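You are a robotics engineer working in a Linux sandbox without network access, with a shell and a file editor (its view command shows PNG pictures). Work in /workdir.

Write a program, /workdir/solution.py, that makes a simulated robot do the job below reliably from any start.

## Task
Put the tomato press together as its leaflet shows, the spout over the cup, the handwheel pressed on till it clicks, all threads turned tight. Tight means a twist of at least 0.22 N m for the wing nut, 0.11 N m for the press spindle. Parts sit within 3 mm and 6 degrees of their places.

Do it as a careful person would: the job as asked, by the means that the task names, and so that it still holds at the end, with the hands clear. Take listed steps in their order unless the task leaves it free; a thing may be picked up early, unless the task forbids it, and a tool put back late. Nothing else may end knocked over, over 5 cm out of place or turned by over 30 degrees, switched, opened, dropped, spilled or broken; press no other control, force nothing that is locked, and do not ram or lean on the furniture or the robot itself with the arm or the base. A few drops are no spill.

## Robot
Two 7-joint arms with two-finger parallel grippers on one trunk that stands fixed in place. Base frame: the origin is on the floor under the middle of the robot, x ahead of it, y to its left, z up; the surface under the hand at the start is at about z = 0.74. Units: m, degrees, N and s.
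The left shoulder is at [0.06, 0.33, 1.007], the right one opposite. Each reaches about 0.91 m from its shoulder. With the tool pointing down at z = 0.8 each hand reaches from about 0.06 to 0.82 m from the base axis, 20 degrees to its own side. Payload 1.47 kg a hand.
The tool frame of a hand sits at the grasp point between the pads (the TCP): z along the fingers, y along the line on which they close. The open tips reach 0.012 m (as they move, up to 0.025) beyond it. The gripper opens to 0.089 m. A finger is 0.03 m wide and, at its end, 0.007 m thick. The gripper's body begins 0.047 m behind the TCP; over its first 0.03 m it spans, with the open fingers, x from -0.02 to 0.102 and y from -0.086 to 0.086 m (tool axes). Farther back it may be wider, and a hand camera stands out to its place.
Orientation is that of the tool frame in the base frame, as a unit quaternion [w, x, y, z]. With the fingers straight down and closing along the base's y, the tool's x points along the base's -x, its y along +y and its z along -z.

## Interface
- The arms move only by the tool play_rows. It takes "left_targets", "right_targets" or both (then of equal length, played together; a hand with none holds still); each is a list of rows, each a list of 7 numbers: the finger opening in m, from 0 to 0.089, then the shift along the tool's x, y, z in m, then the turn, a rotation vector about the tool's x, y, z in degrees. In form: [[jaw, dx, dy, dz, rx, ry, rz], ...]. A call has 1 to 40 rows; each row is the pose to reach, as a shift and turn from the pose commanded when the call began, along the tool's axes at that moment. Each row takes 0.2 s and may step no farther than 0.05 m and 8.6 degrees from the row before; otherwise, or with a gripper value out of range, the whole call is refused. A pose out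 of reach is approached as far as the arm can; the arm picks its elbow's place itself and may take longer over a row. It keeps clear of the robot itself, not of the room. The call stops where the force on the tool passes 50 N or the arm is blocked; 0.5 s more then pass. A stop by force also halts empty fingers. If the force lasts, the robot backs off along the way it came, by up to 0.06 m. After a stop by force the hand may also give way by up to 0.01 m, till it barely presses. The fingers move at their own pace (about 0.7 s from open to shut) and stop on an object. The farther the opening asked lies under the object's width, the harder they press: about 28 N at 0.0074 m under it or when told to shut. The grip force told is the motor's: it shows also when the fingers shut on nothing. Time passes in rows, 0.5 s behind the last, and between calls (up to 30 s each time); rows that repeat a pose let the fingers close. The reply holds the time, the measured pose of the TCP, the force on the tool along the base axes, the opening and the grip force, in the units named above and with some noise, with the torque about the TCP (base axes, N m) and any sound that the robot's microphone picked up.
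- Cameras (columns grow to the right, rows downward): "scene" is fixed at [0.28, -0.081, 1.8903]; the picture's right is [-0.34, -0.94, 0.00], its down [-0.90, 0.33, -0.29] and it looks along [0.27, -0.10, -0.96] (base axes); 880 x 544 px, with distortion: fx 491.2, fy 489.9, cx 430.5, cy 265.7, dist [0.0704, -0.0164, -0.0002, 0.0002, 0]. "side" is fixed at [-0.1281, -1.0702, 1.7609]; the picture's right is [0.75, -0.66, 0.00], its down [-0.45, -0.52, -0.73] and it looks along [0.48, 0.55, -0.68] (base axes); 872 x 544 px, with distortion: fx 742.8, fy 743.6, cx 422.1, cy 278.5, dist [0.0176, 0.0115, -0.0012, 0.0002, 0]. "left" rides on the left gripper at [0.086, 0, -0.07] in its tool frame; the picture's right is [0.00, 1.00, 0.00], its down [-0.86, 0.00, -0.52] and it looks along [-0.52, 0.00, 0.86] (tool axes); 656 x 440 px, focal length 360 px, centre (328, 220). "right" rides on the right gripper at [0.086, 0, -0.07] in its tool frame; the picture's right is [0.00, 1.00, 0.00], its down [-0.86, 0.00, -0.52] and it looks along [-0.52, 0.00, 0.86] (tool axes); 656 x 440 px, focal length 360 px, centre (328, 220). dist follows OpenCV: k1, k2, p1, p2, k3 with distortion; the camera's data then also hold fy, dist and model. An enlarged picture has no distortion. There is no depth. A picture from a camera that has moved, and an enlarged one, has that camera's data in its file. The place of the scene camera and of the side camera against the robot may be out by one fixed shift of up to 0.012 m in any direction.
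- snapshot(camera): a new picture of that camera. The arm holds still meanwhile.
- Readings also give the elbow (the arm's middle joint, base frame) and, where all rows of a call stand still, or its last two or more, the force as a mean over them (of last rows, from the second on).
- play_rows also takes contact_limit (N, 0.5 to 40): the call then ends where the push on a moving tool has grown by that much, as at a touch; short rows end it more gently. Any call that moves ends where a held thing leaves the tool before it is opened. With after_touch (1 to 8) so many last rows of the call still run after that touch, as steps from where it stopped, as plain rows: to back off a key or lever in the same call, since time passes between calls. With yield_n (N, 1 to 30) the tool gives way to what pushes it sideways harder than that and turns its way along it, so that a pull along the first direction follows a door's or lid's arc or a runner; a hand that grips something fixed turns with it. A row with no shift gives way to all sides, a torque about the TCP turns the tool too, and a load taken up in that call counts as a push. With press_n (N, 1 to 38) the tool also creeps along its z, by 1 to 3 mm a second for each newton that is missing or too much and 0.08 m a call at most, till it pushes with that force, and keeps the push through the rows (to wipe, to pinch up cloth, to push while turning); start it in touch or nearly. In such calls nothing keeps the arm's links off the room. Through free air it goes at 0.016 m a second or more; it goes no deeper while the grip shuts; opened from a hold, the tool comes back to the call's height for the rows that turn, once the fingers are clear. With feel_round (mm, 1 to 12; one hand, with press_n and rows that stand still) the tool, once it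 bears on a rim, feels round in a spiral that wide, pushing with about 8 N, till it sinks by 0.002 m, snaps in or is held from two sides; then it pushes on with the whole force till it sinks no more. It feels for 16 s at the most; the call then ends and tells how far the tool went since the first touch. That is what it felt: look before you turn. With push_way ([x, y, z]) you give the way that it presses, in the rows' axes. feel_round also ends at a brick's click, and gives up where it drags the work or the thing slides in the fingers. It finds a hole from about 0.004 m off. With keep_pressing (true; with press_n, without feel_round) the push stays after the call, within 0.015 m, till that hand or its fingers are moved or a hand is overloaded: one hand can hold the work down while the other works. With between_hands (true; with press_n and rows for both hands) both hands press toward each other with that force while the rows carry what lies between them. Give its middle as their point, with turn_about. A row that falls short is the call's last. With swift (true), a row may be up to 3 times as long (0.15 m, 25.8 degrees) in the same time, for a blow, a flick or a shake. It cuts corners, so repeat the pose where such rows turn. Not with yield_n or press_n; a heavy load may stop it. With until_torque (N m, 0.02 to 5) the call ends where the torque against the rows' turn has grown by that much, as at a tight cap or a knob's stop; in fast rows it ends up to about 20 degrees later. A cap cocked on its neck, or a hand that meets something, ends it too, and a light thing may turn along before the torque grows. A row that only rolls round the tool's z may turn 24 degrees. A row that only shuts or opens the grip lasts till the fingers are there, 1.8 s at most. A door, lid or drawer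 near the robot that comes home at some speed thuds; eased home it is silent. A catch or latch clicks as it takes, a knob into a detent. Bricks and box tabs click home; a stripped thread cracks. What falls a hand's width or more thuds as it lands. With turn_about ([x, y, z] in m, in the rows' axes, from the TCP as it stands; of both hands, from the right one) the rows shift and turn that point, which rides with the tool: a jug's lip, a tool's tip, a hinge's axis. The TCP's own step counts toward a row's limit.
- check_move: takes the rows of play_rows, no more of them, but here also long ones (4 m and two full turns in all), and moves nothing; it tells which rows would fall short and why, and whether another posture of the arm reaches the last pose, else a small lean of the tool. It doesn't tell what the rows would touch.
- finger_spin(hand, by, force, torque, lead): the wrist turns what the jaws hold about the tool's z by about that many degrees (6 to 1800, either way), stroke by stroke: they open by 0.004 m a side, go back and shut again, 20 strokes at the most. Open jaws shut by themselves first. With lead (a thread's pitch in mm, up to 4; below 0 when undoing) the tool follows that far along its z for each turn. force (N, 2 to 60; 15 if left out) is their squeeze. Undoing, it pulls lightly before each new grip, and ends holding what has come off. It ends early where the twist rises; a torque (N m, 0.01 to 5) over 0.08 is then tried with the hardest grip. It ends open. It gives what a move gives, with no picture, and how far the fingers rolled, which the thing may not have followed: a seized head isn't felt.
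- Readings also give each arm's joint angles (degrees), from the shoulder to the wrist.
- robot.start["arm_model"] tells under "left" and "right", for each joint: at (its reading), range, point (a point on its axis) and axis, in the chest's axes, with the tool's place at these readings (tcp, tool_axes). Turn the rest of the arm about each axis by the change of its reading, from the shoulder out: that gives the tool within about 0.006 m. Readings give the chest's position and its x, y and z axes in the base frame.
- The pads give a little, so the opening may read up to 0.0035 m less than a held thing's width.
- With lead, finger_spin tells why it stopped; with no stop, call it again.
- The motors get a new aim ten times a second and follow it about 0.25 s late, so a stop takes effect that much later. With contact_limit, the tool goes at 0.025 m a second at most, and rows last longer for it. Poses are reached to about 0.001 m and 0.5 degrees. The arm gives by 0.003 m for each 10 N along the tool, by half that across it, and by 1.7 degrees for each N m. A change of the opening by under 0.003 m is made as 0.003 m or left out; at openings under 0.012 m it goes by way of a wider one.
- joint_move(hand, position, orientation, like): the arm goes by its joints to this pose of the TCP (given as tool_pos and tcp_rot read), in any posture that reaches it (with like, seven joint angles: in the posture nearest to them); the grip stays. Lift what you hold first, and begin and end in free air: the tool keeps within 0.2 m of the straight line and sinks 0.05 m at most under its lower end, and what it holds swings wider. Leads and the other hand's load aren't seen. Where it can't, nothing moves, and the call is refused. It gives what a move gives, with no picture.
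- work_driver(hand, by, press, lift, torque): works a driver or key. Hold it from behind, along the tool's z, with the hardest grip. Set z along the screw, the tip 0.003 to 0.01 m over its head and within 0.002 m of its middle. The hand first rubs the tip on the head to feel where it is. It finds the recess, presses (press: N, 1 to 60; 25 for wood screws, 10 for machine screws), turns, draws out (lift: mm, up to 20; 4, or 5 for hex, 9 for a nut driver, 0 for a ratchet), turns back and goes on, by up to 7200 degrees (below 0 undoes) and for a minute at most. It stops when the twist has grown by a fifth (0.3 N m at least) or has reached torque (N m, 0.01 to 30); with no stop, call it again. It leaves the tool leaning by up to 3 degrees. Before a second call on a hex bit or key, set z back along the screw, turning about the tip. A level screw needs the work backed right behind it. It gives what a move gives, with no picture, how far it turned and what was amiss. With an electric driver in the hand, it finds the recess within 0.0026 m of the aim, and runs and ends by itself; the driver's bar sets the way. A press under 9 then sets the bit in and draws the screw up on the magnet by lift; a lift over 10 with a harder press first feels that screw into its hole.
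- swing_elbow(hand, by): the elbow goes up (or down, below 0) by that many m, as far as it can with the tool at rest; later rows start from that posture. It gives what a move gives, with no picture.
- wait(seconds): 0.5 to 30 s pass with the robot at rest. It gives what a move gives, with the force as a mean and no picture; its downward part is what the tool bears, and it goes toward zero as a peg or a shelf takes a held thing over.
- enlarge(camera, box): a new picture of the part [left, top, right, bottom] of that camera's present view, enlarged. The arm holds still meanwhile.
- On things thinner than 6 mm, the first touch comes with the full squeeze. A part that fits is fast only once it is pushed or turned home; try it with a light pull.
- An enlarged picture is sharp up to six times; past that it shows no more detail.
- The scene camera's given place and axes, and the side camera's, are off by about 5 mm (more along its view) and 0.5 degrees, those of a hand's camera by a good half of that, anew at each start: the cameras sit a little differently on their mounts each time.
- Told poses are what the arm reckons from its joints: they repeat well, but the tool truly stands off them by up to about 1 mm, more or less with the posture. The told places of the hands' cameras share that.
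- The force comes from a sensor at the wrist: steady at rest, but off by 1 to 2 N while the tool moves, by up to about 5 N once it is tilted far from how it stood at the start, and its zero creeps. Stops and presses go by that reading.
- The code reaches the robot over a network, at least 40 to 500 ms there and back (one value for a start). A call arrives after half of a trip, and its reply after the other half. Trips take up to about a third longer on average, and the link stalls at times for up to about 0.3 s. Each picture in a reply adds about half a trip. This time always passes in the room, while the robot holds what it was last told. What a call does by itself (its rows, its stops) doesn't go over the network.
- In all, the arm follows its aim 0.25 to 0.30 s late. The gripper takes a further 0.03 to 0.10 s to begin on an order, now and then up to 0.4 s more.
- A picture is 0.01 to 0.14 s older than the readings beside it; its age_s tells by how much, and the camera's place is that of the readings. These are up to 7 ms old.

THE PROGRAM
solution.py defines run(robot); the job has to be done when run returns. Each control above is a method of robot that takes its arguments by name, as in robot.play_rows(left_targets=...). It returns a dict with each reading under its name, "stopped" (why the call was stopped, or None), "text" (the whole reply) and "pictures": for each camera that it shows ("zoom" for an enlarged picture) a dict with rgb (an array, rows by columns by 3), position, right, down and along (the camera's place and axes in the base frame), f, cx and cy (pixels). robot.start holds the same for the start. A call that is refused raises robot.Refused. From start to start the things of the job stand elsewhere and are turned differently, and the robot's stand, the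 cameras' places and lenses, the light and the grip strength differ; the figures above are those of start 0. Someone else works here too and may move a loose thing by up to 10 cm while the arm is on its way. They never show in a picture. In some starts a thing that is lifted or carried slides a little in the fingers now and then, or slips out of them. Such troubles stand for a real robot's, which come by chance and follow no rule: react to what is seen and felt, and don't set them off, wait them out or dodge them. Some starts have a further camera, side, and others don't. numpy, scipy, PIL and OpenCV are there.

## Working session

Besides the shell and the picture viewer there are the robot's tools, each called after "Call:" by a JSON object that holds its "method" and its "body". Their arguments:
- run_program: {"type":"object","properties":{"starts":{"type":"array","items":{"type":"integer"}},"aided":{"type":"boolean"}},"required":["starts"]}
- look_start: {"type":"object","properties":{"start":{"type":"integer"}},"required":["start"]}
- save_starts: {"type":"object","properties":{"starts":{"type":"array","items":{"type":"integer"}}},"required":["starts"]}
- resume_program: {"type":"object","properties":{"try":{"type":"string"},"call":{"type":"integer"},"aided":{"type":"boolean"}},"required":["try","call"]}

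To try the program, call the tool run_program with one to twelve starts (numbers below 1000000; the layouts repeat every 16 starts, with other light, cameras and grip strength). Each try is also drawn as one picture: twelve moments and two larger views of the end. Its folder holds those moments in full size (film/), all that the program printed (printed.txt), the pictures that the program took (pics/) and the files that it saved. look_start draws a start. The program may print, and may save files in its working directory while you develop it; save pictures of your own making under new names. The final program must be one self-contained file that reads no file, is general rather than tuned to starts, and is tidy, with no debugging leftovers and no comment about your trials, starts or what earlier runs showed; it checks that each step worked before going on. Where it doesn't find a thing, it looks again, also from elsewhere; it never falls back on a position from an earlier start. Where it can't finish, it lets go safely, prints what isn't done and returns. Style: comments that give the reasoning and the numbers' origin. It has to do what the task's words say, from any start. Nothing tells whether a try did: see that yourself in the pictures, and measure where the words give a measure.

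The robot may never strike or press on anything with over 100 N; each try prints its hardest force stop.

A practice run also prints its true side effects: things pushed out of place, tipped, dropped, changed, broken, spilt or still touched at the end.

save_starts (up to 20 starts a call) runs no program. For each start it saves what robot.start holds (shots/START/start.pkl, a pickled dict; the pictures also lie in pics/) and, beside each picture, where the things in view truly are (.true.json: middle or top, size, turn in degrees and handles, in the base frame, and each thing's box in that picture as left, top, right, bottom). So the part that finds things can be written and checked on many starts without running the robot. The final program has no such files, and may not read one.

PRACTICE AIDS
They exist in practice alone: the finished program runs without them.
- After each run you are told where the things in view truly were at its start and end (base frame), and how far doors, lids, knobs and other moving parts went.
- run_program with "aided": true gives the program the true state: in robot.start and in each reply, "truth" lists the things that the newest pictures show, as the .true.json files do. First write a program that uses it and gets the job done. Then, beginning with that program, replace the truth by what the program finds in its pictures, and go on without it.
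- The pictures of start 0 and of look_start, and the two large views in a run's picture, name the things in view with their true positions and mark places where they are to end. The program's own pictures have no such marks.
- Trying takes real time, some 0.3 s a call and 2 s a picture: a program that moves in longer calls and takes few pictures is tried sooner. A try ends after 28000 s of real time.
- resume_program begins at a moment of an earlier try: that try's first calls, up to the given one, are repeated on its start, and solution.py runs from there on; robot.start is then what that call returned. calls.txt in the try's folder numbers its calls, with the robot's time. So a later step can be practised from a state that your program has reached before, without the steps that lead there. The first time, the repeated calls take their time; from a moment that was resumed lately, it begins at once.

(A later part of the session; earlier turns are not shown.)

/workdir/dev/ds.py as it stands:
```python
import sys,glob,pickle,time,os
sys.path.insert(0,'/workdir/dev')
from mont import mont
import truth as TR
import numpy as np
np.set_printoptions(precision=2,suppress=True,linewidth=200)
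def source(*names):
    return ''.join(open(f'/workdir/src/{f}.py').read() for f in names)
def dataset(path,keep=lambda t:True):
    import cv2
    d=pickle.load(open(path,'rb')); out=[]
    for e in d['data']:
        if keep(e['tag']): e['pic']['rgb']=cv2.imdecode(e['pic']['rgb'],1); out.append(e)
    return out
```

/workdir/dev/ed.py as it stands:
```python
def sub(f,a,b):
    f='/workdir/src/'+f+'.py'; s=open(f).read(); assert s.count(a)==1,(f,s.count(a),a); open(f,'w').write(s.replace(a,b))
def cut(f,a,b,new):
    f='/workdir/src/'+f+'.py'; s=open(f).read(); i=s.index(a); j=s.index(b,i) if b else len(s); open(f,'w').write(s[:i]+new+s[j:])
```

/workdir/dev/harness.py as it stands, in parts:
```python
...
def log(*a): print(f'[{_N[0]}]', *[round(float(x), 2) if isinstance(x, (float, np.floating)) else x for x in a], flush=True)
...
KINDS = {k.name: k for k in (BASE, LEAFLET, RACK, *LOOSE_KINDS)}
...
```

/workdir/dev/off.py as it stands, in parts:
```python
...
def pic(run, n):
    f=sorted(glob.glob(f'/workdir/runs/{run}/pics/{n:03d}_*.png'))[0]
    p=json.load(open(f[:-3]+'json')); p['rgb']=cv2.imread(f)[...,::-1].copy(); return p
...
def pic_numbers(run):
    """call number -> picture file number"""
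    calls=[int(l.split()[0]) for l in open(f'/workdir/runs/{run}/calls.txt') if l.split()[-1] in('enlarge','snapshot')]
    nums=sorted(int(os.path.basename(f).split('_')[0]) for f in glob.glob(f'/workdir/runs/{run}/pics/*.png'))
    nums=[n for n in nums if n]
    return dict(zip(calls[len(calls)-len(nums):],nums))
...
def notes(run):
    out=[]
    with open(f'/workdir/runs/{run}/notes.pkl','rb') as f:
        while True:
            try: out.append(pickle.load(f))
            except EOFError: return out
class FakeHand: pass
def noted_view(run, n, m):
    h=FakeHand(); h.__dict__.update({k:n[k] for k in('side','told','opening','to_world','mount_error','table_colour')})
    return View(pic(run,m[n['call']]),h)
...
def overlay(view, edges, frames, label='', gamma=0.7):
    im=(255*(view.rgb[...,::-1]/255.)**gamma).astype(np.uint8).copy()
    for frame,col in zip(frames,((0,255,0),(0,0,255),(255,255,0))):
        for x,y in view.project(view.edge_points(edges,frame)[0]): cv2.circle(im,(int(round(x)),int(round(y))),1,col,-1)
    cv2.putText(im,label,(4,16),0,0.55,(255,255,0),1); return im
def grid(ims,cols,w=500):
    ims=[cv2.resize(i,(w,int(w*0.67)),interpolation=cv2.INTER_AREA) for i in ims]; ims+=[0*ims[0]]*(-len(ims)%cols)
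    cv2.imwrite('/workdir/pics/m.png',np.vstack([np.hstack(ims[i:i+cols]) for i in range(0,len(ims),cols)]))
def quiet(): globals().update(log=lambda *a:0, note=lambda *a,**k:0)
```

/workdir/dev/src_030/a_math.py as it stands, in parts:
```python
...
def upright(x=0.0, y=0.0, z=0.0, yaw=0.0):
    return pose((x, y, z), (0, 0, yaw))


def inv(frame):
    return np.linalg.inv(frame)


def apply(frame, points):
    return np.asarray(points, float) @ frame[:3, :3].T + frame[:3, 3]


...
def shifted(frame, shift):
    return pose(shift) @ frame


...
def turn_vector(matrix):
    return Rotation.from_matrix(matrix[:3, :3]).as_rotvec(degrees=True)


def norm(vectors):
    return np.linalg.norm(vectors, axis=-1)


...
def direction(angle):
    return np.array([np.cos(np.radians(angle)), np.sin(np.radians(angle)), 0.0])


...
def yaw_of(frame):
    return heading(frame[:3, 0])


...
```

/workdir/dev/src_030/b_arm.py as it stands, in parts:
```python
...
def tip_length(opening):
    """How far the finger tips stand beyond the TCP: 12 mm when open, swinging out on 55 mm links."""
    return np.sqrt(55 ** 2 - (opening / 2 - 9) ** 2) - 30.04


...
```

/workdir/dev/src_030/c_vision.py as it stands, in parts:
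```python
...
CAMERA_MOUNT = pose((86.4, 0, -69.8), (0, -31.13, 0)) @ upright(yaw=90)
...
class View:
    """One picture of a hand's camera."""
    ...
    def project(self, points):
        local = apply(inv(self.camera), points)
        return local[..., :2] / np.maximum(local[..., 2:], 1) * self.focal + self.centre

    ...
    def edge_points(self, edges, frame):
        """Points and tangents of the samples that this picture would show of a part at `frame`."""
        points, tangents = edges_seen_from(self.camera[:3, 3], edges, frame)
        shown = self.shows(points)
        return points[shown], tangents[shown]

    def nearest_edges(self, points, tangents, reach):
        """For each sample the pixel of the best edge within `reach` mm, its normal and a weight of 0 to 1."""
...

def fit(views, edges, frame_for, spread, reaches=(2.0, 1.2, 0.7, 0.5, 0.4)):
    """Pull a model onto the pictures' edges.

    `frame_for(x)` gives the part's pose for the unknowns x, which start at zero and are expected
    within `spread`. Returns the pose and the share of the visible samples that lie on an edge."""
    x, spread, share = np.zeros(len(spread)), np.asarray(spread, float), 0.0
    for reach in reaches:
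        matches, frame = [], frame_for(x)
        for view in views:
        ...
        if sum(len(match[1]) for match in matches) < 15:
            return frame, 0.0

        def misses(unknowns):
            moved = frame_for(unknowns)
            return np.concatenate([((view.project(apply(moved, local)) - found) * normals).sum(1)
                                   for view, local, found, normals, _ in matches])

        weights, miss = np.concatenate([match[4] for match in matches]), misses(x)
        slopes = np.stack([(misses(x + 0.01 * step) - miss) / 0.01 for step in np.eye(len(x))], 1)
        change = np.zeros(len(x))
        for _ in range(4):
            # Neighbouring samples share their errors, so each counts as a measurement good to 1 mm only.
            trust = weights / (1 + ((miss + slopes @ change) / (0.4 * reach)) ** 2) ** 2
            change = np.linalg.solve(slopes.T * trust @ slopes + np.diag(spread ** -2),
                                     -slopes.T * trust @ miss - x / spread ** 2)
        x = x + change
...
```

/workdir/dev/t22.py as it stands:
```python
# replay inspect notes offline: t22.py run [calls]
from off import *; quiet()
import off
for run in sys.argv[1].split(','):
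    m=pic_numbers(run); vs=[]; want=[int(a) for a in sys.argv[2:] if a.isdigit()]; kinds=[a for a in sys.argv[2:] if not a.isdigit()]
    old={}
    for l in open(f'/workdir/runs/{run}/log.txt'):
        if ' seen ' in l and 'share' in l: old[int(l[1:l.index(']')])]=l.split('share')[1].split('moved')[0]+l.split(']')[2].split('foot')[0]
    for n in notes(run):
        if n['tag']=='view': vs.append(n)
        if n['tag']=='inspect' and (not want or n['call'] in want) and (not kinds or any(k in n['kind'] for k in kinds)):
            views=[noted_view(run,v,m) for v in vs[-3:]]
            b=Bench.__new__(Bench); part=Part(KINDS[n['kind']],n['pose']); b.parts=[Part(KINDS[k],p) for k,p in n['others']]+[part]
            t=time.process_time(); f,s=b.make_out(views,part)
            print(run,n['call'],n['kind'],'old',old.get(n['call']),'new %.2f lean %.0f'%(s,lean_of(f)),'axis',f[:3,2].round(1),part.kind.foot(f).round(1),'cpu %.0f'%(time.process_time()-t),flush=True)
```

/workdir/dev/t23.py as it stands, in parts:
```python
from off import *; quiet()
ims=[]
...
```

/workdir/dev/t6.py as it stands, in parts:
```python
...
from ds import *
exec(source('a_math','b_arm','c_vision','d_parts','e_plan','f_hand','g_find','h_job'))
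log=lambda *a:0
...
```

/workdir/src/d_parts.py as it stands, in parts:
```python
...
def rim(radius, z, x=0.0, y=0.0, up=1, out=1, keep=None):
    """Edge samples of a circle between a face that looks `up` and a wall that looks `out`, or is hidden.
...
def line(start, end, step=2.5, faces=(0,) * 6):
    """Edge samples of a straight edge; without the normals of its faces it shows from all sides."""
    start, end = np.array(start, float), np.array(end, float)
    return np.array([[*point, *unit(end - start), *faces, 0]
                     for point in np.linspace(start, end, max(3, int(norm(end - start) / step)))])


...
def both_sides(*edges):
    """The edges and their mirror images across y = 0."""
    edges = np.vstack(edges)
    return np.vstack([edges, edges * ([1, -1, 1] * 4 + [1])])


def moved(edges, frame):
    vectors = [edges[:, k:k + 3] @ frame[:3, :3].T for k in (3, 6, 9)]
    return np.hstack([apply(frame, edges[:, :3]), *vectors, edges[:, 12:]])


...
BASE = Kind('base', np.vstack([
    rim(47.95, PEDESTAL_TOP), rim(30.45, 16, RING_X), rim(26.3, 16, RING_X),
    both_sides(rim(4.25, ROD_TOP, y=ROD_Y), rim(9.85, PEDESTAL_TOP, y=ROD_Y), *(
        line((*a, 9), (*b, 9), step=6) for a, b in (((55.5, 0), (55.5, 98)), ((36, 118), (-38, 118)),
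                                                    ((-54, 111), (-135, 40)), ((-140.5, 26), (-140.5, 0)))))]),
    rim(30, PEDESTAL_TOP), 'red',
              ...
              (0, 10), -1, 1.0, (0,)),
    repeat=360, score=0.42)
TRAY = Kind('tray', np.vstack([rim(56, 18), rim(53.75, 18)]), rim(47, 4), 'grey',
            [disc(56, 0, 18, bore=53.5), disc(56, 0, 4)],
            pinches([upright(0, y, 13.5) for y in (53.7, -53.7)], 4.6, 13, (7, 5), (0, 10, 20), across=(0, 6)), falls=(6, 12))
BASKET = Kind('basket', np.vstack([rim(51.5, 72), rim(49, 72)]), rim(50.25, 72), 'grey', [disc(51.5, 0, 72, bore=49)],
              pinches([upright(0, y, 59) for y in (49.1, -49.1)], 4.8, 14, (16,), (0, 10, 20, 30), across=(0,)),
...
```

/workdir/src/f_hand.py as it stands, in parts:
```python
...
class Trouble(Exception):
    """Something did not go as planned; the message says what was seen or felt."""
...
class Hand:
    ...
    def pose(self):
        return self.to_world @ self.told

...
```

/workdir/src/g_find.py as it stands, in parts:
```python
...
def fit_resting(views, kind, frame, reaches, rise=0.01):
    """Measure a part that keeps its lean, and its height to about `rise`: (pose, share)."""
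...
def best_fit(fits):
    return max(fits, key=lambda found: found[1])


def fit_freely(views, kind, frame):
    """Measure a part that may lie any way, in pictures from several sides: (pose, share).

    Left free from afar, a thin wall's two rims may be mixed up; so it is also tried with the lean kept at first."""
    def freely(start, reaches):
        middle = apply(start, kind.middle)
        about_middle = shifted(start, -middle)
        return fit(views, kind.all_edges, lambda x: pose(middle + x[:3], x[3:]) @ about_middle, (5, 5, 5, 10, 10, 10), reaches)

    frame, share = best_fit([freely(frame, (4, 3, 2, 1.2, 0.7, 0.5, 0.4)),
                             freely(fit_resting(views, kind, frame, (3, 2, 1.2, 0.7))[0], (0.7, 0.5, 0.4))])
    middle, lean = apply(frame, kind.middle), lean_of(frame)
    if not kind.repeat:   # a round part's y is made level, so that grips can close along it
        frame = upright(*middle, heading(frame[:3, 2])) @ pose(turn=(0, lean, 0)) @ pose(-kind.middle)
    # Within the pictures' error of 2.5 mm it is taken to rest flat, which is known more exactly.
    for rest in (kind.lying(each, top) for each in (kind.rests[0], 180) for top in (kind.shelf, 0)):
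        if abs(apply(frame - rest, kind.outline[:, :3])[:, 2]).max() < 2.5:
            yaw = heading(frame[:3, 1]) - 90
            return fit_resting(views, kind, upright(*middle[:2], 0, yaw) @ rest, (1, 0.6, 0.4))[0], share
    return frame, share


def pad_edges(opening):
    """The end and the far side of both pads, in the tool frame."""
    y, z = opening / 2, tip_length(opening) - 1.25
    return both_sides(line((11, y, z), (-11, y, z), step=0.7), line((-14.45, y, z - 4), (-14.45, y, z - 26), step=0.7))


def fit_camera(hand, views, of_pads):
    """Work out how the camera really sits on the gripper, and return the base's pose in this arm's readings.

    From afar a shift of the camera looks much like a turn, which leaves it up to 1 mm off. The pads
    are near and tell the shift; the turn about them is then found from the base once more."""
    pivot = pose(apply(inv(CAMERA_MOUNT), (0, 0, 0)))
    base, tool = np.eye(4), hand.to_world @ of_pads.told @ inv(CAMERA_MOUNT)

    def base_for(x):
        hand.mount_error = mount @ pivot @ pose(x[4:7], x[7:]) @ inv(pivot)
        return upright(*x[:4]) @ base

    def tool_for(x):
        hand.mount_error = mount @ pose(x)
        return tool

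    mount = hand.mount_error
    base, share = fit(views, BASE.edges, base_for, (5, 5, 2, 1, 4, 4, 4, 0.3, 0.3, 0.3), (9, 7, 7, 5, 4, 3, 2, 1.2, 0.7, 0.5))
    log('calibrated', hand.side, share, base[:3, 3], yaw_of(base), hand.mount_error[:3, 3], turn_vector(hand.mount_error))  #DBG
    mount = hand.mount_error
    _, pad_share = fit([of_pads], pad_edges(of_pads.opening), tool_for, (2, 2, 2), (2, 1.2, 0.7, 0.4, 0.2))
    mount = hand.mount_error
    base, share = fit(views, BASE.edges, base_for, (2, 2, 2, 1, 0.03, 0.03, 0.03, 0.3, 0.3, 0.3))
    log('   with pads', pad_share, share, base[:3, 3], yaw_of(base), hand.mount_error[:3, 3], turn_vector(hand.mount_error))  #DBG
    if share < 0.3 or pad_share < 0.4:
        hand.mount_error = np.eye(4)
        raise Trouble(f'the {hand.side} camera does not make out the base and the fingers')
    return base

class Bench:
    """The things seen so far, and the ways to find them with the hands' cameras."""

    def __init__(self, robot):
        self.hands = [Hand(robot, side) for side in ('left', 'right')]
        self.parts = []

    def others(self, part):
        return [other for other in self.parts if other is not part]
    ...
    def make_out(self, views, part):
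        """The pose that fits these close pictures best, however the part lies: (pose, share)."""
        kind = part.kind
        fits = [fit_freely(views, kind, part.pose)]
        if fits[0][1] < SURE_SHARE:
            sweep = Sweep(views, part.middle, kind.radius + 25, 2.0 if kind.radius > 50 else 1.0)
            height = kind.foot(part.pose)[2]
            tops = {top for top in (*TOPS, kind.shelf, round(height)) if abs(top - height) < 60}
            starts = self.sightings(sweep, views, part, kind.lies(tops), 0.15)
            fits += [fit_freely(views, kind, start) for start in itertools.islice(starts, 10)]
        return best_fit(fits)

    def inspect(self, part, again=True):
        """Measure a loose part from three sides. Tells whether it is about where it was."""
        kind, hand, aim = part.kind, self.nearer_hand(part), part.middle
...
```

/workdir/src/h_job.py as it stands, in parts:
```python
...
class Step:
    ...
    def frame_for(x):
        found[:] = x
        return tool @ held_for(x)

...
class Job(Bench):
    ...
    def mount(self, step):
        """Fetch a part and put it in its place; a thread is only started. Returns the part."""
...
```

```bash
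cd /workdir/dev; cat > t24.py <<'E'
# replay camera calibration; check on the inspect views of that hand
from off import *
import off
def calib(run, side, verbose=False):
    m=pic_numbers(run); ns=notes(run); vs=[n for n in ns if n['tag']=='view']
    first=[i for i,n in enumerate(vs) if n['side']==side and not np.allclose(n['to_world'],np.eye(4))][0]
    h=FakeHand(); n=vs[first]; h.side=side; h.to_world=n['to_world']; h.mount_error=np.eye(4); h.table_colour=n['table_colour']
    def mk(n):
        h.told=n['told']; h.opening=n['opening']; return View(pic(run,m[n['call']]),h)
    views=[mk(n) for n in vs[first:first+7]]; pads=views.pop(4)
    return h, views, pads, mk, ns, vs
def check(h, mk, ns, new_to_world):
    out=[]; vs=[]
    for n in ns:
        if n['tag']=='view': vs.append(n)
        if n['tag']=='inspect' and vs[-1]['side']==h.side and n['kind'] in('sieve','basket','washer','pad','tray','plate') and len(out)<4:
            h.to_world=new_to_world
            f,s=fit_freely([mk(v) for v in vs[-3:]],KINDS[n['kind']],n['pose'])
            if s>0.3: out.append(f"{n['kind'][:3]} {s:.2f}")
    return out
if __name__=='__main__':
  for a in sys.argv[1:]:
    run,side=a.split(':')
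    h,views,pads,mk,ns,vs=calib(run,side)
    print(a); base=fit_camera(h,views,pads)
    print('   ',check(h,mk,ns,inv(base)@h.to_world))
E
sed -i 's/^from off import \*$/from off import *; note=off_note=None/; s/^import off$/import off; off.note=lambda *a,**k:0/' t24.py; python3 t24.py 033_start101:left 030_start91:right 030_start91:left 030_start81:right 033_start96:right 2>&1 | cut -c1-170
```

```text
033_start101:left
[0] calibrated left 0.57 [-1.81 -5.49  0.61] 0.13 [ 4.04  3.   -4.73] [0.16 0.07 0.21]
[0]    with pads 0.76 0.56 [-1.79 -5.42  0.55] 0.1 [ 3.78  3.   -5.  ] [0.15 0.1  0.3 ]
    ['sie 0.51', 'tra 0.54', 'pad 0.68']
030_start91:right
[0] calibrated right 0.53 [-0.14 -1.51  0.48] -1.31 [-2.37  1.42  8.35] [ 0.23 -0.05 -0.18]
[0]    with pads 0.77 0.52 [ 0.3 -1.5 -0.1] -1.37 [-2.16  0.55  9.57] [ 0.18 -0.08 -0.14]
    ['bas 0.94', 'pla 0.81', 'pad 0.97', 'pad 0.95']
030_start91:left
[0] calibrated left 0.45 [-1.85  0.5   0.54] -1.58 [-2.42  4.05 -3.52] [0.25 0.12 0.08]
[0]    with pads 0.99 0.41 [-1.28  0.06 -0.3 ] -1.66 [-2.37  2.22 -1.66] [0.13 0.11 0.22]
    ['sie 0.82', 'tra 0.40']
030_start81:right
[0] calibrated right 0.54 [0.96 0.11 0.1 ] -0.26 [ 0.48 -1.36  2.96] [ 0.11 -0.2  -0.18]
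[0]    with pads 0.87 0.52 [0.87 0.07 0.16] -0.24 [-0.04 -1.6   2.55] [ 0.06 -0.12 -0.2 ]
    ['bas 0.91', 'pla 0.74', 'pad 0.88', 'was 0.96']
033_start96:right
[0] calibrated right 0.6 [-5.76 -1.88  0.49] -0.36 [-0.19  0.2   5.94] [ 0.52 -0.05 -0.07]
[0]    with pads 0.99 0.6 [-5.67 -1.89  0.47] -0.26 [-0.88  0.24  6.06] [ 0.53  0.06 -0.16]
    ['sie 0.88', 'bas 0.98', 'pla 0.83', 'pad 0.97']
```

```bash
cd /workdir/dev; cat > t25.py <<'E'
from t24 import *
ims=[]
for a in sys.argv[1:]:
    run,side=a.split(':')
    h,views,pads,mk,ns,vs=calib(run,side)
    print(a); tool=h.to_world@pads.told@inv(CAMERA_MOUNT); base=fit_camera(h,views,pads); mount=h.mount_error
    ims.append(overlay(pads,pad_edges(pads.opening),[tool],a))
    res=[]
    for s in itertools.product((-2,0,2),repeat=3):
        def tool_for(x):
            h.mount_error=mount@pose(np.add(x,s)); return tool
        _,sh=fit([pads],pad_edges(pads.opening),tool_for,(2,2,2),(2,1.2,0.7,0.4,0.2)); res.append((round(float(sh),2),tuple(h.mount_error[:3,3].round(1).tolist())))
    print(sorted(set(res))[::-1][:6])
grid(ims,2,640)
E
python3 t25.py 033_start101:left 030_start91:right 030_start91:left 030_start81:right | cut -c1-220
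```

```text
033_start101:left
[0] calibrated left 0.57 [-1.81 -5.49  0.61] 0.13 [ 4.04  3.   -4.73] [0.16 0.07 0.21]
[0]    with pads 0.76 0.56 [-1.79 -5.42  0.55] 0.1 [ 3.78  3.   -5.  ] [0.15 0.1  0.3 ]
[(0.75, (3.8, 3.2, -5.5)), (0.75, (3.8, 3.1, -5.1)), (0.75, (3.8, 3.1, -5.3)), (0.75, (3.8, 3.0, -5.0)), (0.75, (3.8, 2.2, -3.8)), (0.75, (3.5, 3.4, -4.2))]
030_start91:right
[0] calibrated right 0.53 [-0.14 -1.51  0.48] -1.31 [-2.37  1.42  8.35] [ 0.23 -0.05 -0.18]
[0]    with pads 0.77 0.52 [ 0.3 -1.5 -0.1] -1.37 [-2.16  0.55  9.57] [ 0.18 -0.08 -0.14]
[(0.78, (-2.1, -0.6, 8.9)), (0.78, (-2.2, -0.4, 9.0)), (0.77, (-2.1, 0.7, 9.7)), (0.77, (-2.1, 0.6, 9.5)), (0.77, (-2.2, 0.5, 9.6)), (0.72, (-2.4, -0.1, 9.7))]
030_start91:left
[0] calibrated left 0.45 [-1.85  0.5   0.54] -1.58 [-2.42  4.05 -3.52] [0.25 0.12 0.08]
[0]    with pads 0.99 0.41 [-1.28  0.06 -0.3 ] -1.66 [-2.37  2.22 -1.66] [0.13 0.11 0.22]
[(0.99, (-2.3, 2.2, -1.3)), (0.99, (-2.3, 2.1, -1.4)), (0.99, (-2.3, 2.0, -1.4)), (0.99, (-2.3, 1.9, -1.5)), (0.57, (-1.3, 3.0, 1.2)), (0.55, (-1.4, 2.7, 0.8))]
030_start81:right
[0] calibrated right 0.54 [0.96 0.11 0.1 ] -0.26 [ 0.48 -1.36  2.96] [ 0.11 -0.2  -0.18]
[0]    with pads 0.87 0.52 [0.87 0.07 0.16] -0.24 [-0.04 -1.6   2.55] [ 0.06 -0.12 -0.2 ]
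[(0.91, (-0.1, -1.6, 2.5)), (0.76, (-0.1, -1.4, 2.6)), (0.76, (-0.1, -1.5, 2.7)), (0.75, (-0.1, -1.6, 2.6)), (0.74, (0.2, -1.8, 1.9)), (0.74, (-0.1, -2.5, 2.0))]
```

View /workdir/pics/m.png

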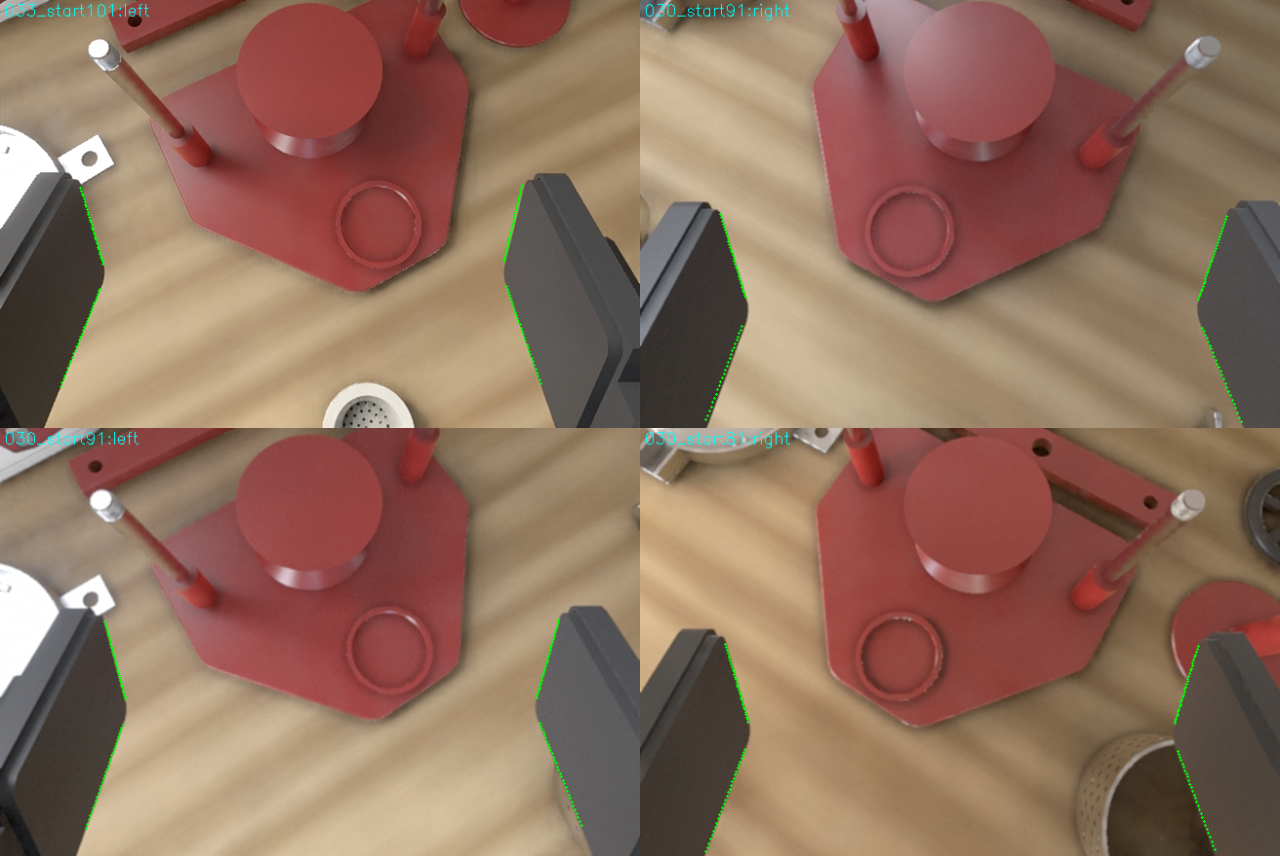

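```bash
cd /workdir/dev; cat > t25.py <<'E'
from t24 import *
for a in sys.argv[1:]:
    run,side=a.split(':')
    h,views,pads,mk,ns,vs=calib(run,side)
    print(a); tool=h.to_world@pads.told@inv(CAMERA_MOUNT); base=fit_camera(h,views,pads); mount=h.mount_error; tw=h.to_world
    E=pad_edges(pads.opening)
    pts,tan=pads.edge_points(E,tool); found,normals,w=pads.nearest_edges(pts,tan,1.0)
    r=((pads.project(pts)-found)*normals).sum(1); print('  opening',pads.opening,'res',r[::8].round(2), w[::8].round(1))
    def tool_for(x):
        h.mount_error=mount@pose(x[:3],x[3:]); return tool
    _,sh=fit([pads],E,tool_for,(2,2,2,1,1,1),(2,1.2,0.7,0.4,0.2)); print('  6dof',sh,h.mount_error[:3,3],turn_vector(h.mount_error))
    h.mount_error=mount
    for v in views:
        f,s=fit_resting([v],BASE,base,(2,1.2,0.7,0.5),2); print('   view',round(s,2),(f-base)[:3,3].round(1),end='')
    print()
    h.to_world=inv(base)@tw; vs=[]; k=0
    for n in ns:
        if n['tag']=='view': vs.append(n)
        if n['tag']=='inspect' and vs[-1]['side']==h.side and n['kind'] in('sieve','basket','washer','pad','tray','plate') and k<3:
            k+=1; V=[mk(v) for v in vs[-3:]]; K=KINDS[n['kind']]; h.mount_error=mount
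            f,s=fit_resting(V,K,n['pose'],(3,2,1.2,0.7),1); print('  ',n['kind'],round(s,2),f[:3,3].round(1),end=' ')
            for v in V:
                g,s=fit_resting([v],K,f,(2,1.2,0.7,0.4)); print(round(s,2),(inv(v.camera)[:3,:3]@(g-f)[:3,3]).round(1)[:2],end=' ')
            print()
E
python3 t25.py 033_start101:left 030_start91:right 030_start91:left 033_start96:right | cut -c1-260
```

```text
033_start101:left
[0] calibrated left 0.57 [-1.81 -5.49  0.61] 0.13 [ 4.04  3.   -4.73] [0.16 0.07 0.21]
[0]    with pads 0.76 0.56 [-1.79 -5.42  0.55] 0.1 [ 3.78  3.   -5.  ] [0.15 0.1  0.3 ]
  opening 88.9 res [-0.62 -0.56 -0.54 -0.49 -0.01  0.01  0.04  0.06 -0.2  -0.14 -0.07  0.01  0.02  0.04  0.05  0.07] [1. 1. 1. 1. 1. 1. 1. 1. 1. 1. 1. 1. 1. 1. 1. 1.]
  6dof 0.99346775 [ 3.59  2.89 -4.69] [ 0.24  0.01 -0.06]
   view 0.68 [ 0.2 -0.1 -0.2]   view 0.6 [-0.1 -0.   0.6]   view 0.63 [-0.2 -1.   1.1]   view 0.61 [-0.2 -0.5 -0.2]   view 0.59 [-0.1  0.   0.2]   view 0.55 [0.  0.6 0.3]
   sieve 0.61 [-217.    68.3   -0. ] 0.91 [0.7 0.5] 0.89 [ 0.1 -0. ] 0.88 [ 1.  -0.4] 
   tray 0.65 [-43.9 478.2   0.5] 0.92 [1.  0.3] 0.89 [0. 0.] 0.9 [ 0.6 -0.6] 
   pad 0.81 [-236.8   -5.5   12.7] 0.85 [0. 0.] 0.82 [ 0.6 -0.4] 0.8 [1.2 0.2] 
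030_start91:right
[0] calibrated right 0.53 [-0.14 -1.51  0.48] -1.31 [-2.37  1.42  8.35] [ 0.23 -0.05 -0.18]
[0]    with pads 0.77 0.52 [ 0.3 -1.5 -0.1] -1.37 [-2.16  0.55  9.57] [ 0.18 -0.08 -0.14]
  opening 88.8 res [ 0.04  0.01 -0.01 -0.08  0.03  0.03  0.03  0.07  0.03  0.01 -0.01 -0.5  -0.54 -0.56] [1. 1. 1. 1. 1. 1. 1. 1. 1. 1. 1. 1. 1. 1.]
  6dof 0.98975384 [-2.17  0.19  9.27] [ 0.26 -0.04  0.1 ]
   view 0.59 [0.1 0.  0.1]   view 0.54 [-0.1  0.4 -0.7]   view 0.55 [-0.1  0.7 -1. ]   view 0.53 [ 0.1  0.7 -1. ]   view 0.54 [ 0.2 -0.  -0. ]   view 0.53 [ 0.2 -0.2 -0.4]
   basket 0.96 [-270.3  -86.3    0.3] 0.98 [-0.  0.] 0.95 [-0.1 -0. ] 0.93 [ 0. -0.] 
   plate 0.87 [ 171.8 -398.1   -0.1] 0.83 [ 0. -0.] 0.82 [-0.   0.1] 0.83 [-0.1 -0.2] 
   pad 0.97 [-209.8 -293.2    1.2] 0.96 [-0.1 -0. ] 0.97 [0.1 0.1] 0.97 [ 0.  -0.2] 
030_start91:left
[0] calibrated left 0.45 [-1.85  0.5   0.54] -1.58 [-2.42  4.05 -3.52] [0.25 0.12 0.08]
[0]    with pads 0.99 0.41 [-1.28  0.06 -0.3 ] -1.66 [-2.37  2.22 -1.66] [0.13 0.11 0.22]
  opening 88.8 res [-0.09 -0.1  -0.1  -0.1   0.04  0.07  0.12  0.16  0.26  0.27  0.27  0.25  0.1   0.1   0.07  0.09] [1. 1. 1. 1. 1. 1. 1. 1. 1. 1. 1. 1. 1. 1. 1. 1.]
  6dof 0.9873679 [-2.27  2.09 -1.43] [0.16 0.1  0.2 ]
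   view 0.57 [ 0.1  0.1 -0.5]   view 0.5 [-0.1 -0.2 -0.2]   view 0.52 [ 0.8  0.5 -0.8]   view 0.46 [-0.4 -0.8 -0.7]   view 0.45 [ 0.2 -0.5  0.3]   view 0.46 [ 0.2  0.2 -0.7]
   sieve 0.92 [-149.3  282.3    0.7] 0.92 [-0.  0.] 0.9 [-0. -0.] 0.89 [0.6 0.1] 
   tray 0.5 [-194.6  395.1    0.3] 0.4 [-0.4 -0.5] 0.41 [-0.   0.1] 0.39 [ 0.3 -0.1] 
033_start96:right
[0] calibrated right 0.6 [-5.76 -1.88  0.49] -0.36 [-0.19  0.2   5.94] [ 0.52 -0.05 -0.07]
[0]    with pads 0.99 0.6 [-5.67 -1.89  0.47] -0.26 [-0.88  0.24  6.06] [ 0.53  0.06 -0.16]
  opening 88.8 res [-0.04  0.   -0.03 -0.05 -0.05 -0.05 -0.08 -0.09 -0.03 -0.03 -0.01 -0.01 -0.04 -0.1  -0.1 ] [1. 1. 1. 1. 1. 1. 1. 1. 1. 1. 1. 1. 1. 1. 1.]
  6dof 0.98794746 [-0.92  0.25  6.05] [ 0.54  0.07 -0.12]
   view 0.62 [0.4 0.  0.6]   view 0.65 [ 0.1  0.3 -0.4]   view 0.64 [-0.  0.  0.]   view 0.69 [-0.   0.1 -0.2]   view 0.6 [ 0.3 -0.8 -0.6]   view 0.49 [-0.2  0.  -0.3]
   sieve 0.88 [-285.1  227.7   -0.3] 0.95 [-0.1 -0. ] 0.87 [-0.  0.] 0.81 [-0.1 -0. ] 
   basket 0.99 [-100.4 -199.6   -0.2] 0.99 [-0.  -0.1] 0.99 [-0.2 -0. ] 0.97 [-0.1  0. ] 
   plate 0.89 [  16.9 -193.6   -0.2] 0.91 [-0.3  0. ] 0.9 [-0.   0.1] 0.82 [-0.2 -0. ] 
```

```bash
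cd /workdir/dev; cat > p.py <<'E'
from ed import *
cut('c_vision', "def fit(views", "        weights, miss = np.concatenate", '''def fit(views, edges, frame_for, spread, reaches=(2.0, 1.2, 0.7, 0.5, 0.4), known=()):
    """Pull a model onto the pictures' edges.

    `frame_for(x)` gives the part's pose for the unknowns x, which start at zero and are expected within `spread`.
    Where they bear on the camera, things of `known` place count too, each as (view, edges in the world frame).
    Returns the pose and the share of the visible samples that lie on an edge."""
    x, spread, share = np.zeros(len(spread)), np.asarray(spread, float), 0.0
    for reach in reaches:
        matches, frame = [], frame_for(x)
        for view, samples, moves in (*((view, edges, True) for view in views), *((*each, False) for each in known)):
            points, tangents = view.edge_points(samples, frame if moves else np.eye(4))
            if len(points):
                matches.append((view, moves, points, *view.nearest_edges(points, tangents, reach)))
        if sum(len(match[2]) for match in matches) < 15:
            return frame, 0.0

        def misses(unknowns):
            motion = frame_for(unknowns) @ inv(frame)
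            return np.concatenate([((view.project(apply(motion, points) if moves else points) - found) * normals).sum(1)
                                   for view, moves, points, found, normals, _ in matches])

''')
sub('c_vision', "np.concatenate([match[4] for match in matches])", "np.concatenate([match[5] for match in matches])")
E
python3 p.py; cat > t25.py <<'E'
from t24 import *
off.log=lambda *a:0
def joint(hand, views, of_pads, k, mode):
    pivot = pose(apply(inv(CAMERA_MOUNT), (0, 0, 0)))
    base, tool = np.eye(4), hand.to_world @ of_pads.told @ inv(CAMERA_MOUNT)
    def base_for(x):
        hand.mount_error = mount @ pivot @ pose(x[4:7], x[7:]) @ inv(pivot)
        return upright(*x[:4]) @ base
    mount = hand.mount_error = np.eye(4)
    base, share = fit(views, BASE.edges, base_for, (5, 5, 2, 1, 4, 4, 4, 0.3, 0.3, 0.3), (9, 7, 7, 5, 4, 3, 2, 1.2, 0.7, 0.5))
    mount = hand.mount_error
    pads = moved(pad_edges(of_pads.opening), tool)
    base, share = fit(views, BASE.edges, base_for, (2, 2, 2, 1, 2,2,2, 0.3, 0.3, 0.3), (3,2,1.2,0.7,0.5,0.4), known=[(of_pads, np.tile(pads,(k,1)))])
    return base
def score(h, mk, ns, tw):
    out=[]; vs=[]; h.to_world=tw
    for n in ns:
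        if n['tag']=='view': vs.append(n)
        if n['tag']=='inspect' and vs[-1]['side']==h.side and n['kind'] in('sieve','basket','washer','pad','tray','plate') and len(out)<3 and n['call']<450:
            V=[mk(v) for v in vs[-3:]]; K=KINDS[n['kind']]
            f,s=fit_resting(V,K,n['pose'],(4,3,2,1.2,0.7,0.5),1)
            r=[fit_resting([v],K,f,(1.5,1.2,0.7,0.4)) for v in V]
            if min(x[1] for x in r)>0.6: p=np.array([x[0][:2,3] for x in r]); out.append(norm(p-p.mean(0)).mean())
    return np.mean(out) if out else np.nan
T=[]
for run in sorted(os.path.basename(r) for r in glob.glob('/workdir/runs/03[03]_*')):
  for side in('left','right'):
    h,views,pads,mk,ns,vs=calib(run,side); tw=h.to_world; row=[]
    for k in (0,2,8,30):
        h.to_world=tw; h.mount_error=np.eye(4)
        base=joint(h,views,pads,k,0) if k else fit_camera(h,views,pads)
        row.append(score(h,mk,ns,inv(base)@tw))
    T.append(row); print(run,side,np.round(row,2),flush=True)
print(np.nanmean(T,0),np.nanmax(T,0))
E
timeout 570 python3 t25.py | awk '{printf "%s   ", $0; if (NR%2==0) print ""}'
```

```text
030_start81 left [0.18 0.18 0.18 0.18]   030_start81 right [0.18 0.17 0.2  0.2 ]   
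030_start82 left [0.23 0.24 0.24 0.23]   030_start82 right [0.14 0.13 0.13 0.13]   
030_start83 left [0.26 0.26 0.26 0.26]   030_start83 right [0.4  0.42 0.43 0.43]   
030_start87 left [0.14 0.14 0.14 0.14]   030_start87 right [0.18 0.19 0.19 0.2 ]   
030_start88 left [0.04 0.07 0.07 0.07]   030_start88 right [0.15 0.15 0.16 0.16]   
030_start90 left [0.06 0.06 0.06 0.06]   030_start90 right [0.18 0.19 0.19 0.19]   
030_start91 left [0.33 0.35 0.35 0.35]   030_start91 right [0.11 0.12 0.12 0.12]   
030_start92 left [0.11 0.11 0.11 0.11]   030_start92 right [0.38 0.38 0.38 0.38]   
030_start94 left [0.08 0.13 0.13 0.13]   030_start94 right [0.2  0.26 0.26 0.26]   
030_start95 left [0.11 0.11 0.11 0.11]   030_start95 right [0.24 0.25 0.25 0.25]   
033_start100 left [0.2  0.16 0.15 0.15]   033_start100 right [0.2  0.21 0.2  0.2 ]   
033_start101 left [0.7  0.3  0.2  0.18]   033_start101 right [0.21 0.19 0.21 0.22]   
033_start102 left [0.15 0.1  0.09 0.09]   033_start102 right [0.29 0.23 0.22 0.22]   
033_start103 left [0.06 0.07 0.08 0.08]   033_start103 right [0.37 0.22 0.17 0.16]   
033_start105 left [0.13 0.14 0.14 0.14]   033_start105 right [0.3  0.26 0.22 0.21]   
033_start109 left [0.13 0.11 0.11 0.11]   033_start109 right [0.42 0.37 0.39 0.39]   
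033_start96 left [0.11 0.1  0.11 0.11]   033_start96 right [0.14 0.12 0.11 0.11]   
033_start97 left [0.23 0.13 0.14 0.14]   033_start97 right [0.36 0.18 0.14 0.13]   
033_start98 left [0.14 0.14 0.14 0.14]   033_start98 right [nan nan nan nan]   
033_start99 left [0.17 0.13 0.13 0.13]   033_start99 right [0.12 0.14 0.16 0.16]   
[0.21 0.19 0.18 0.18] [0.7  0.42 0.43 0.43]   
```

```bash
cd /workdir/dev; cat > p.py <<'E'
from ed import *
cut('g_find', "def pad_edges(", "class Bench:", '''def pad_edges(opening):
    """The end and the far side of both pads, in the tool frame. No error of the arm bears on them, so they
    are sampled densely enough to count for more than the base."""
    y, z = opening / 2, tip_length(opening) - 1.25
    return both_sides(line((11, y, z), (-11, y, z), step=0.1), line((-14.45, y, z - 4), (-14.45, y, z - 26), step=0.1))


def fit_camera(hand, views, of_pads):
    """Work out how the camera really sits on the gripper, and return the base's pose in this arm's readings.

    From afar a shift of the camera looks much like a turn, which leaves it up to 1 mm off. The pads
    are near and tell the two apart, so they join in once the base has given a first answer."""
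    pivot = pose(apply(inv(CAMERA_MOUNT), (0, 0, 0)))
    pads = moved(pad_edges(of_pads.opening), hand.to_world @ of_pads.told @ inv(CAMERA_MOUNT))

    def base_for(x):
        hand.mount_error = mount @ pivot @ pose(x[4:7], x[7:]) @ inv(pivot)
        return upright(*x[:4]) @ base

    base, mount = np.eye(4), hand.mount_error
    base, share = fit(views, BASE.edges, base_for, (5, 5, 2, 1, 4, 4, 4, 0.3, 0.3, 0.3), (9, 7, 7, 5, 4, 3, 2, 1.2, 0.7, 0.5))
    log('calibrated', hand.side, share, base[:3, 3], yaw_of(base), hand.mount_error[:3, 3], turn_vector(hand.mount_error))  #DBG
    mount = hand.mount_error
    base, joint_share = fit(views, BASE.edges, base_for, (2, 2, 2, 1, 2, 2, 2, 0.3, 0.3, 0.3), (3, 2, 1.2, 0.7, 0.5, 0.4),
                            known=[(of_pads, pads)])
    log('   with pads', joint_share, base[:3, 3], yaw_of(base), hand.mount_error[:3, 3], turn_vector(hand.mount_error))  #DBG
    if share < 0.3 or joint_share < 0.45:
        hand.mount_error = np.eye(4)
        raise Trouble(f'the {hand.side} camera does not make out the base and the fingers')
    return base


''')
sub('d_parts', "across=(0, 6)), falls=(6, 12))", "across=(0, 6)),\n            share=0.3, falls=(6, 12))")
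sub('d_parts', "    repeat=360, score=0.42)", "    repeat=360, score=0.42, share=0.35)")
E
python3 p.py; python3 t24.py 033_start101:left 030_start91:right 030_start91:left 033_start109:right 033_start98:right| cut -c1-150; python3 t22.py 030_start91,033_start101 tray; cat > t26.py <<'E'
from off import *; quiet()
run='030_start91'; m=pic_numbers(run); vs=[]
for n in notes(run):
    if n['tag']=='view': vs.append(n)
    if n['tag']=='inspect' and n['call']==227:
        V=[noted_view(run,v,m) for v in vs[-3:]]
        v=V[1]; f,s=fit_resting(V,TRAY,n['pose'],(3,2,1.2,0.7,0.4),0.01); print(s,f[:3,3])
        im=overlay(v,TRAY.edges,[f],gamma=2.0); cv2.imwrite('/workdir/pics/m.png',cv2.resize(im,None,fx=1.5,fy=1.5))
E
python3 t26.py
```

```text
033_start101:left
[0] calibrated left 0.57 [-1.81 -5.49  0.61] 0.13 [ 4.04  3.   -4.73] [0.16 0.07 0.21]
[0]    with pads 0.66 [-1.57 -5.62  0.2 ] 0.43 [ 3.04  2.76 -4.66] [ 0.16  0.23 -0.12]
    ['sie 0.88', 'tra 0.52', 'pad 0.82']
030_start91:right
[0] calibrated right 0.53 [-0.14 -1.51  0.48] -1.31 [-2.37  1.42  8.35] [ 0.23 -0.05 -0.18]
[0]    with pads 0.63 [ 0.16 -1.52  0.09] -1.71 [-1.99 -0.14  9.39] [ 0.06 -0.13  0.11]
    ['bas 0.95', 'pla 0.82', 'pad 0.97', 'pad 0.95']
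030_start91:left
[0] calibrated left 0.45 [-1.85  0.5   0.54] -1.58 [-2.42  4.05 -3.52] [0.25 0.12 0.08]
[0]    with pads 0.55 [-1.12  0.14 -0.4 ] -1.75 [-2.2   1.92 -1.36] [0.06 0.08 0.21]
    ['sie 0.83', 'tra 0.42']
033_start109:right
[0] calibrated right 0.49 [-0.74 -3.35 -1.18] 0.3 [ 2.3   2.35 -2.83] [ 0.19 -0.15 -0.17]
[0]    with pads 0.61 [-0.86 -3.47 -1.03] 0.25 [ 1.84  3.03 -3.26] [ 0.28 -0.09 -0.11]
    ['pla 0.81', 'pad 0.94', 'pad 0.51', 'was 0.94']
033_start98:right
[0] calibrated right 0.51 [-2.98 -1.7  -0.42] -1.46 [-0.15  0.31  1.45] [ 0.15  0.05 -0.21]
[0]    with pads 0.62 [-3.17 -1.74 -0.32] -1.48 [-0.74  1.25  0.95] [ 0.27  0.13 -0.17]
    ['bas 0.93', 'bas 0.91', 'pla 0.81', 'pla 0.48']
030_start91 227 tray old  0.42  lean 3.2  new 0.42 lean 3 axis [-0.1  0.   1. ] [-245.4  408.    -1.6] cpu 1
033_start101 340 tray old  0.54  lean 2.0  new 0.54 lean 2 axis [0. 0. 1.] [ -0.8 506.6  -0.2] cpu 1
0.3838622 [-194.69  394.95    0.  ]
```

View /workdir/pics/m.png

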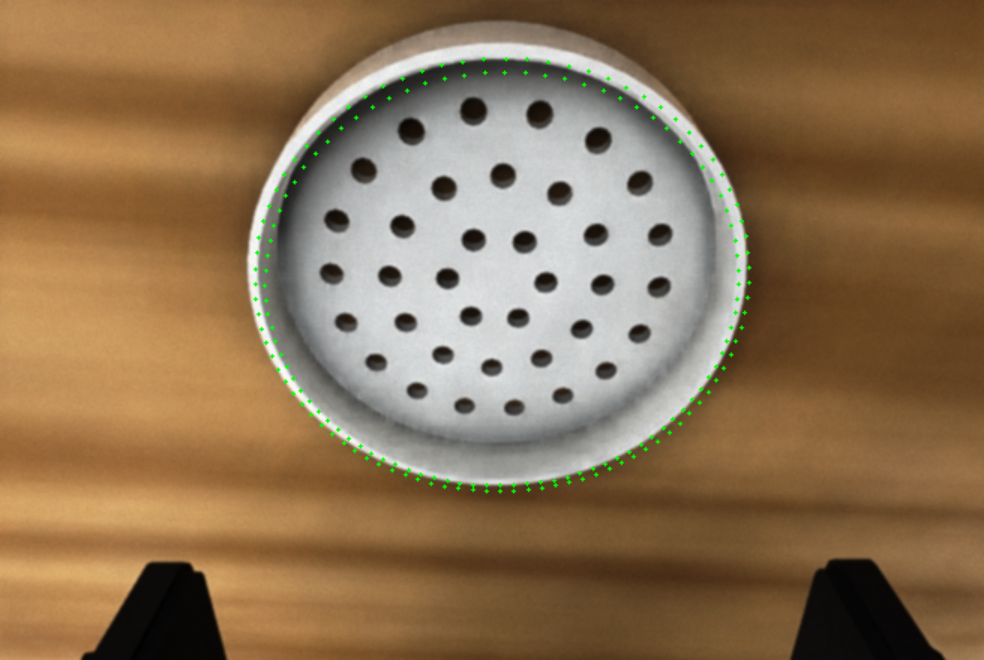

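```bash
cd /workdir/dev; cat > p.py <<'E'
from ed import *
sub('g_find', """            fits += [fit_freely(views, kind, start) for start in itertools.islice(starts, 10)]
""", """            fits += [fit_freely(views, kind, start) for start in itertools.islice(starts, 10)]
            # With a thin wall, its outer rim may have been laid on the inner one: 2.3 mm off.
            fits += [fit_freely(views, kind, shifted(start, 2.3 * direction(angle)))
                     for start in (part.pose, best_fit(fits)[0]) for angle in (0, 120, 240)]
""")
cut('g_find', '''    """Measure a part that may lie any way''', "    def freely", '''    """Measure a part that may lie any way, in pictures from several sides: (pose, share).
    It is tried both with the lean left free from the first, and with the lean kept till the end."""
''')
sub('g_find', "(3, 2, 1.2, 0.7))[0], (0.7, 0.5, 0.4))])", "(2, 1.2, 0.7))[0], (0.7, 0.5, 0.4))])")
E
python3 p.py; python3 t22.py 030_start91,033_start101,030_start88,033_start99,030_start82,030_start83 tray pan;  grep -H -B3 'mounted tray.* [12]\.[0-9]*\] yaw' ../runs/033*/log.txt | grep -v travel| cut -c9-150
```

```text
030_start91 185 pan old  0.53  lean 0.0  new 0.54 lean 0 axis [0. 0. 1.] [ 41.4 261.2   0. ] cpu 3
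030_start91 227 tray old  0.42  lean 3.2  new 0.59 lean 0 axis [0. 0. 1.] [-192.   396.1    0. ] cpu 2
033_start101 297 pan old  0.53  lean 0.0  new 0.54 lean 0 axis [0. 0. 1.] [ 22.  263.3  -0. ] cpu 3
033_start101 340 tray old  0.54  lean 2.0  new 0.57 lean 4 axis [ 0.1 -0.   1. ] [ 11.  473.9  -2.9] cpu 2
030_start88 182 pan old  0.79  lean 0.0  new 0.80 lean 0 axis [0. 0. 1.] [ 41.1 261.7   0. ] cpu 3
030_start88 228 tray old  0.85  lean 0.0  new 0.85 lean 0 axis [0. 0. 1.] [-125.9  464.1   -0. ] cpu 2
030_start88 250 tray old  0.53  lean 0.0  new 0.53 lean 0 axis [0. 0. 1.] [-185.4  482.4   -0. ] cpu 2
030_start88 259 tray old  0.85  lean 0.0  new 0.85 lean 0 axis [0. 0. 1.] [-187.7  482.1    0. ] cpu 0
033_start99 199 pan old  0.55  lean 0.0  new 0.56 lean 0 axis [0. 0. 1.] [ 50.8 262.2   0. ] cpu 3
033_start99 249 tray old  0.81  lean 0.0  new 0.81 lean 0 axis [0. 0. 1.] [-20.1 472.1  -0. ] cpu 2
030_start82 186 pan old  0.55  lean 0.0  new 0.56 lean 0 axis [0. 0. 1.] [ -2.6 274.9  -0. ] cpu 3
030_start82 234 tray old  0.85  lean 0.0  new 0.85 lean 0 axis [0. 0. 1.] [-143.   496.2   -0. ] cpu 0
030_start83 221 pan old  0.51  lean 0.0  new 0.52 lean 0 axis [0. 0. 1.] [ 51.8 262.   -0. ] cpu 3
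030_start83 265 tray old  0.72  lean 0.0  new 0.72 lean 0 axis [0. 0. 1.] [-19.6 472.7   0. ] cpu 2
030_start83 294 tray old  0.79  lean 0.0  new 0.79 lean 0 axis [0. 0. 1.] [-19.9 471.5   0. ] cpu 2
033_start100/log.txt-[362]   down -> [ 0.1 -0.1  0.5] entry 4.0 F [ 0.2 -0.7  0.8] stopped in row 6 (right hand): the force on the tool change
033_start100/log.txt:[372]  mounted tray share 0.42 off [0.8 1.  2.7] yaw 0.0
033_start100/log.txt:[378]  mounted tray share 0.42 off [0.8 1.5 2.2] yaw 0.0

033_start103/log.txt-[264]   down -> [ 0.5 -0.8  0. ] entry 4.0 F [0.1 0.  0.5] stopped in row 9 (left hand): the force on the tool changed by
033_start103/log.txt:[273]  mounted tray share 0.44 off [ 0.  -0.9  1.9] yaw 0.0
```

```bash
cd /workdir/dev; cat > t26.py <<'E'
from off import *; quiet()
for run,call in (('030_start88',228),('030_start82',234),('030_start83',294),('033_start99',249)):
  m=pic_numbers(run); vs=[]
  for n in notes(run):
    if n['tag']=='view': vs.append(n)
    if n['tag']=='inspect' and n['call']==call:
        V=[noted_view(run,v,m) for v in vs[-3:]]
        f,s=fit_freely(V,TRAY,n['pose']); out=[]
        for name,z,rs in (('bottom',0,np.arange(52,57.1,0.5)),('floor',4,np.arange(50,55.1,0.5))):
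            row=[]
            for r in rs:
                E=rim(r,z,up=-1)
                if z: E[:,6:9]=E[:,9:12]=-E[:,9:12]
                w=[]
                for v in V:
                    p,t=v.edge_points(E,f); found,nr,wt=v.nearest_edges(p,t,0.4); w+=list(wt*(abs(((v.project(p)-found)*nr).sum(1))<0.3))
                row.append(np.mean(w))
            print(run,round(s,2),name,rs[0],np.round(row,2),len(w))
E
python3 t26.py
```

```text
numpy/_core/fromnumeric.py:3860: RuntimeWarning: Mean of empty slice.
  return _methods._mean(a, axis=axis, dtype=dtype,
numpy/_core/_methods.py:144: RuntimeWarning: invalid value encountered in scalar divide
  ret = ret.dtype.type(ret / rcount)
Traceback (most recent call last):
  File "/workdir/dev/t26.py", line 16, in <module>
    p,t=v.edge_points(E,f); found,nr,wt=v.nearest_edges(p,t,0.4); w+=list(wt*(abs(((v.project(p)-found)*nr).sum(1))<0.3))
                                        ~~~~~~~~~~~~~~~^^^^^^^^^
  File "<string>", line 276, in nearest_edges
ValueError: arange: cannot compute length
```

```bash
cd /workdir/dev; sed -i "s/('bottom',0,np.arange(52,57.1,0.5)),('floor',4,np.arange(50,55.1,0.5))/('floor',4,np.arange(50,55.1,0.5)),/" t26.py; python3 t26.py
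```

```text
030_start88 0.85 floor 50.0 [0.16 0.12 0.07 0.06 0.09 0.59 0.07 0.08 0.12 0.14 0.16] 159
030_start82 0.85 floor 50.0 [0.15 0.08 0.05 0.1  0.2  0.46 0.05 0.07 0.13 0.15 0.16] 157
030_start83 0.79 floor 50.0 [0.19 0.25 0.14 0.07 0.05 0.47 0.36 0.02 0.08 0.17 0.2 ] 164
033_start99 0.81 floor 50.0 [0.16 0.12 0.07 0.04 0.2  0.47 0.08 0.06 0.12 0.14 0.17] 165
```

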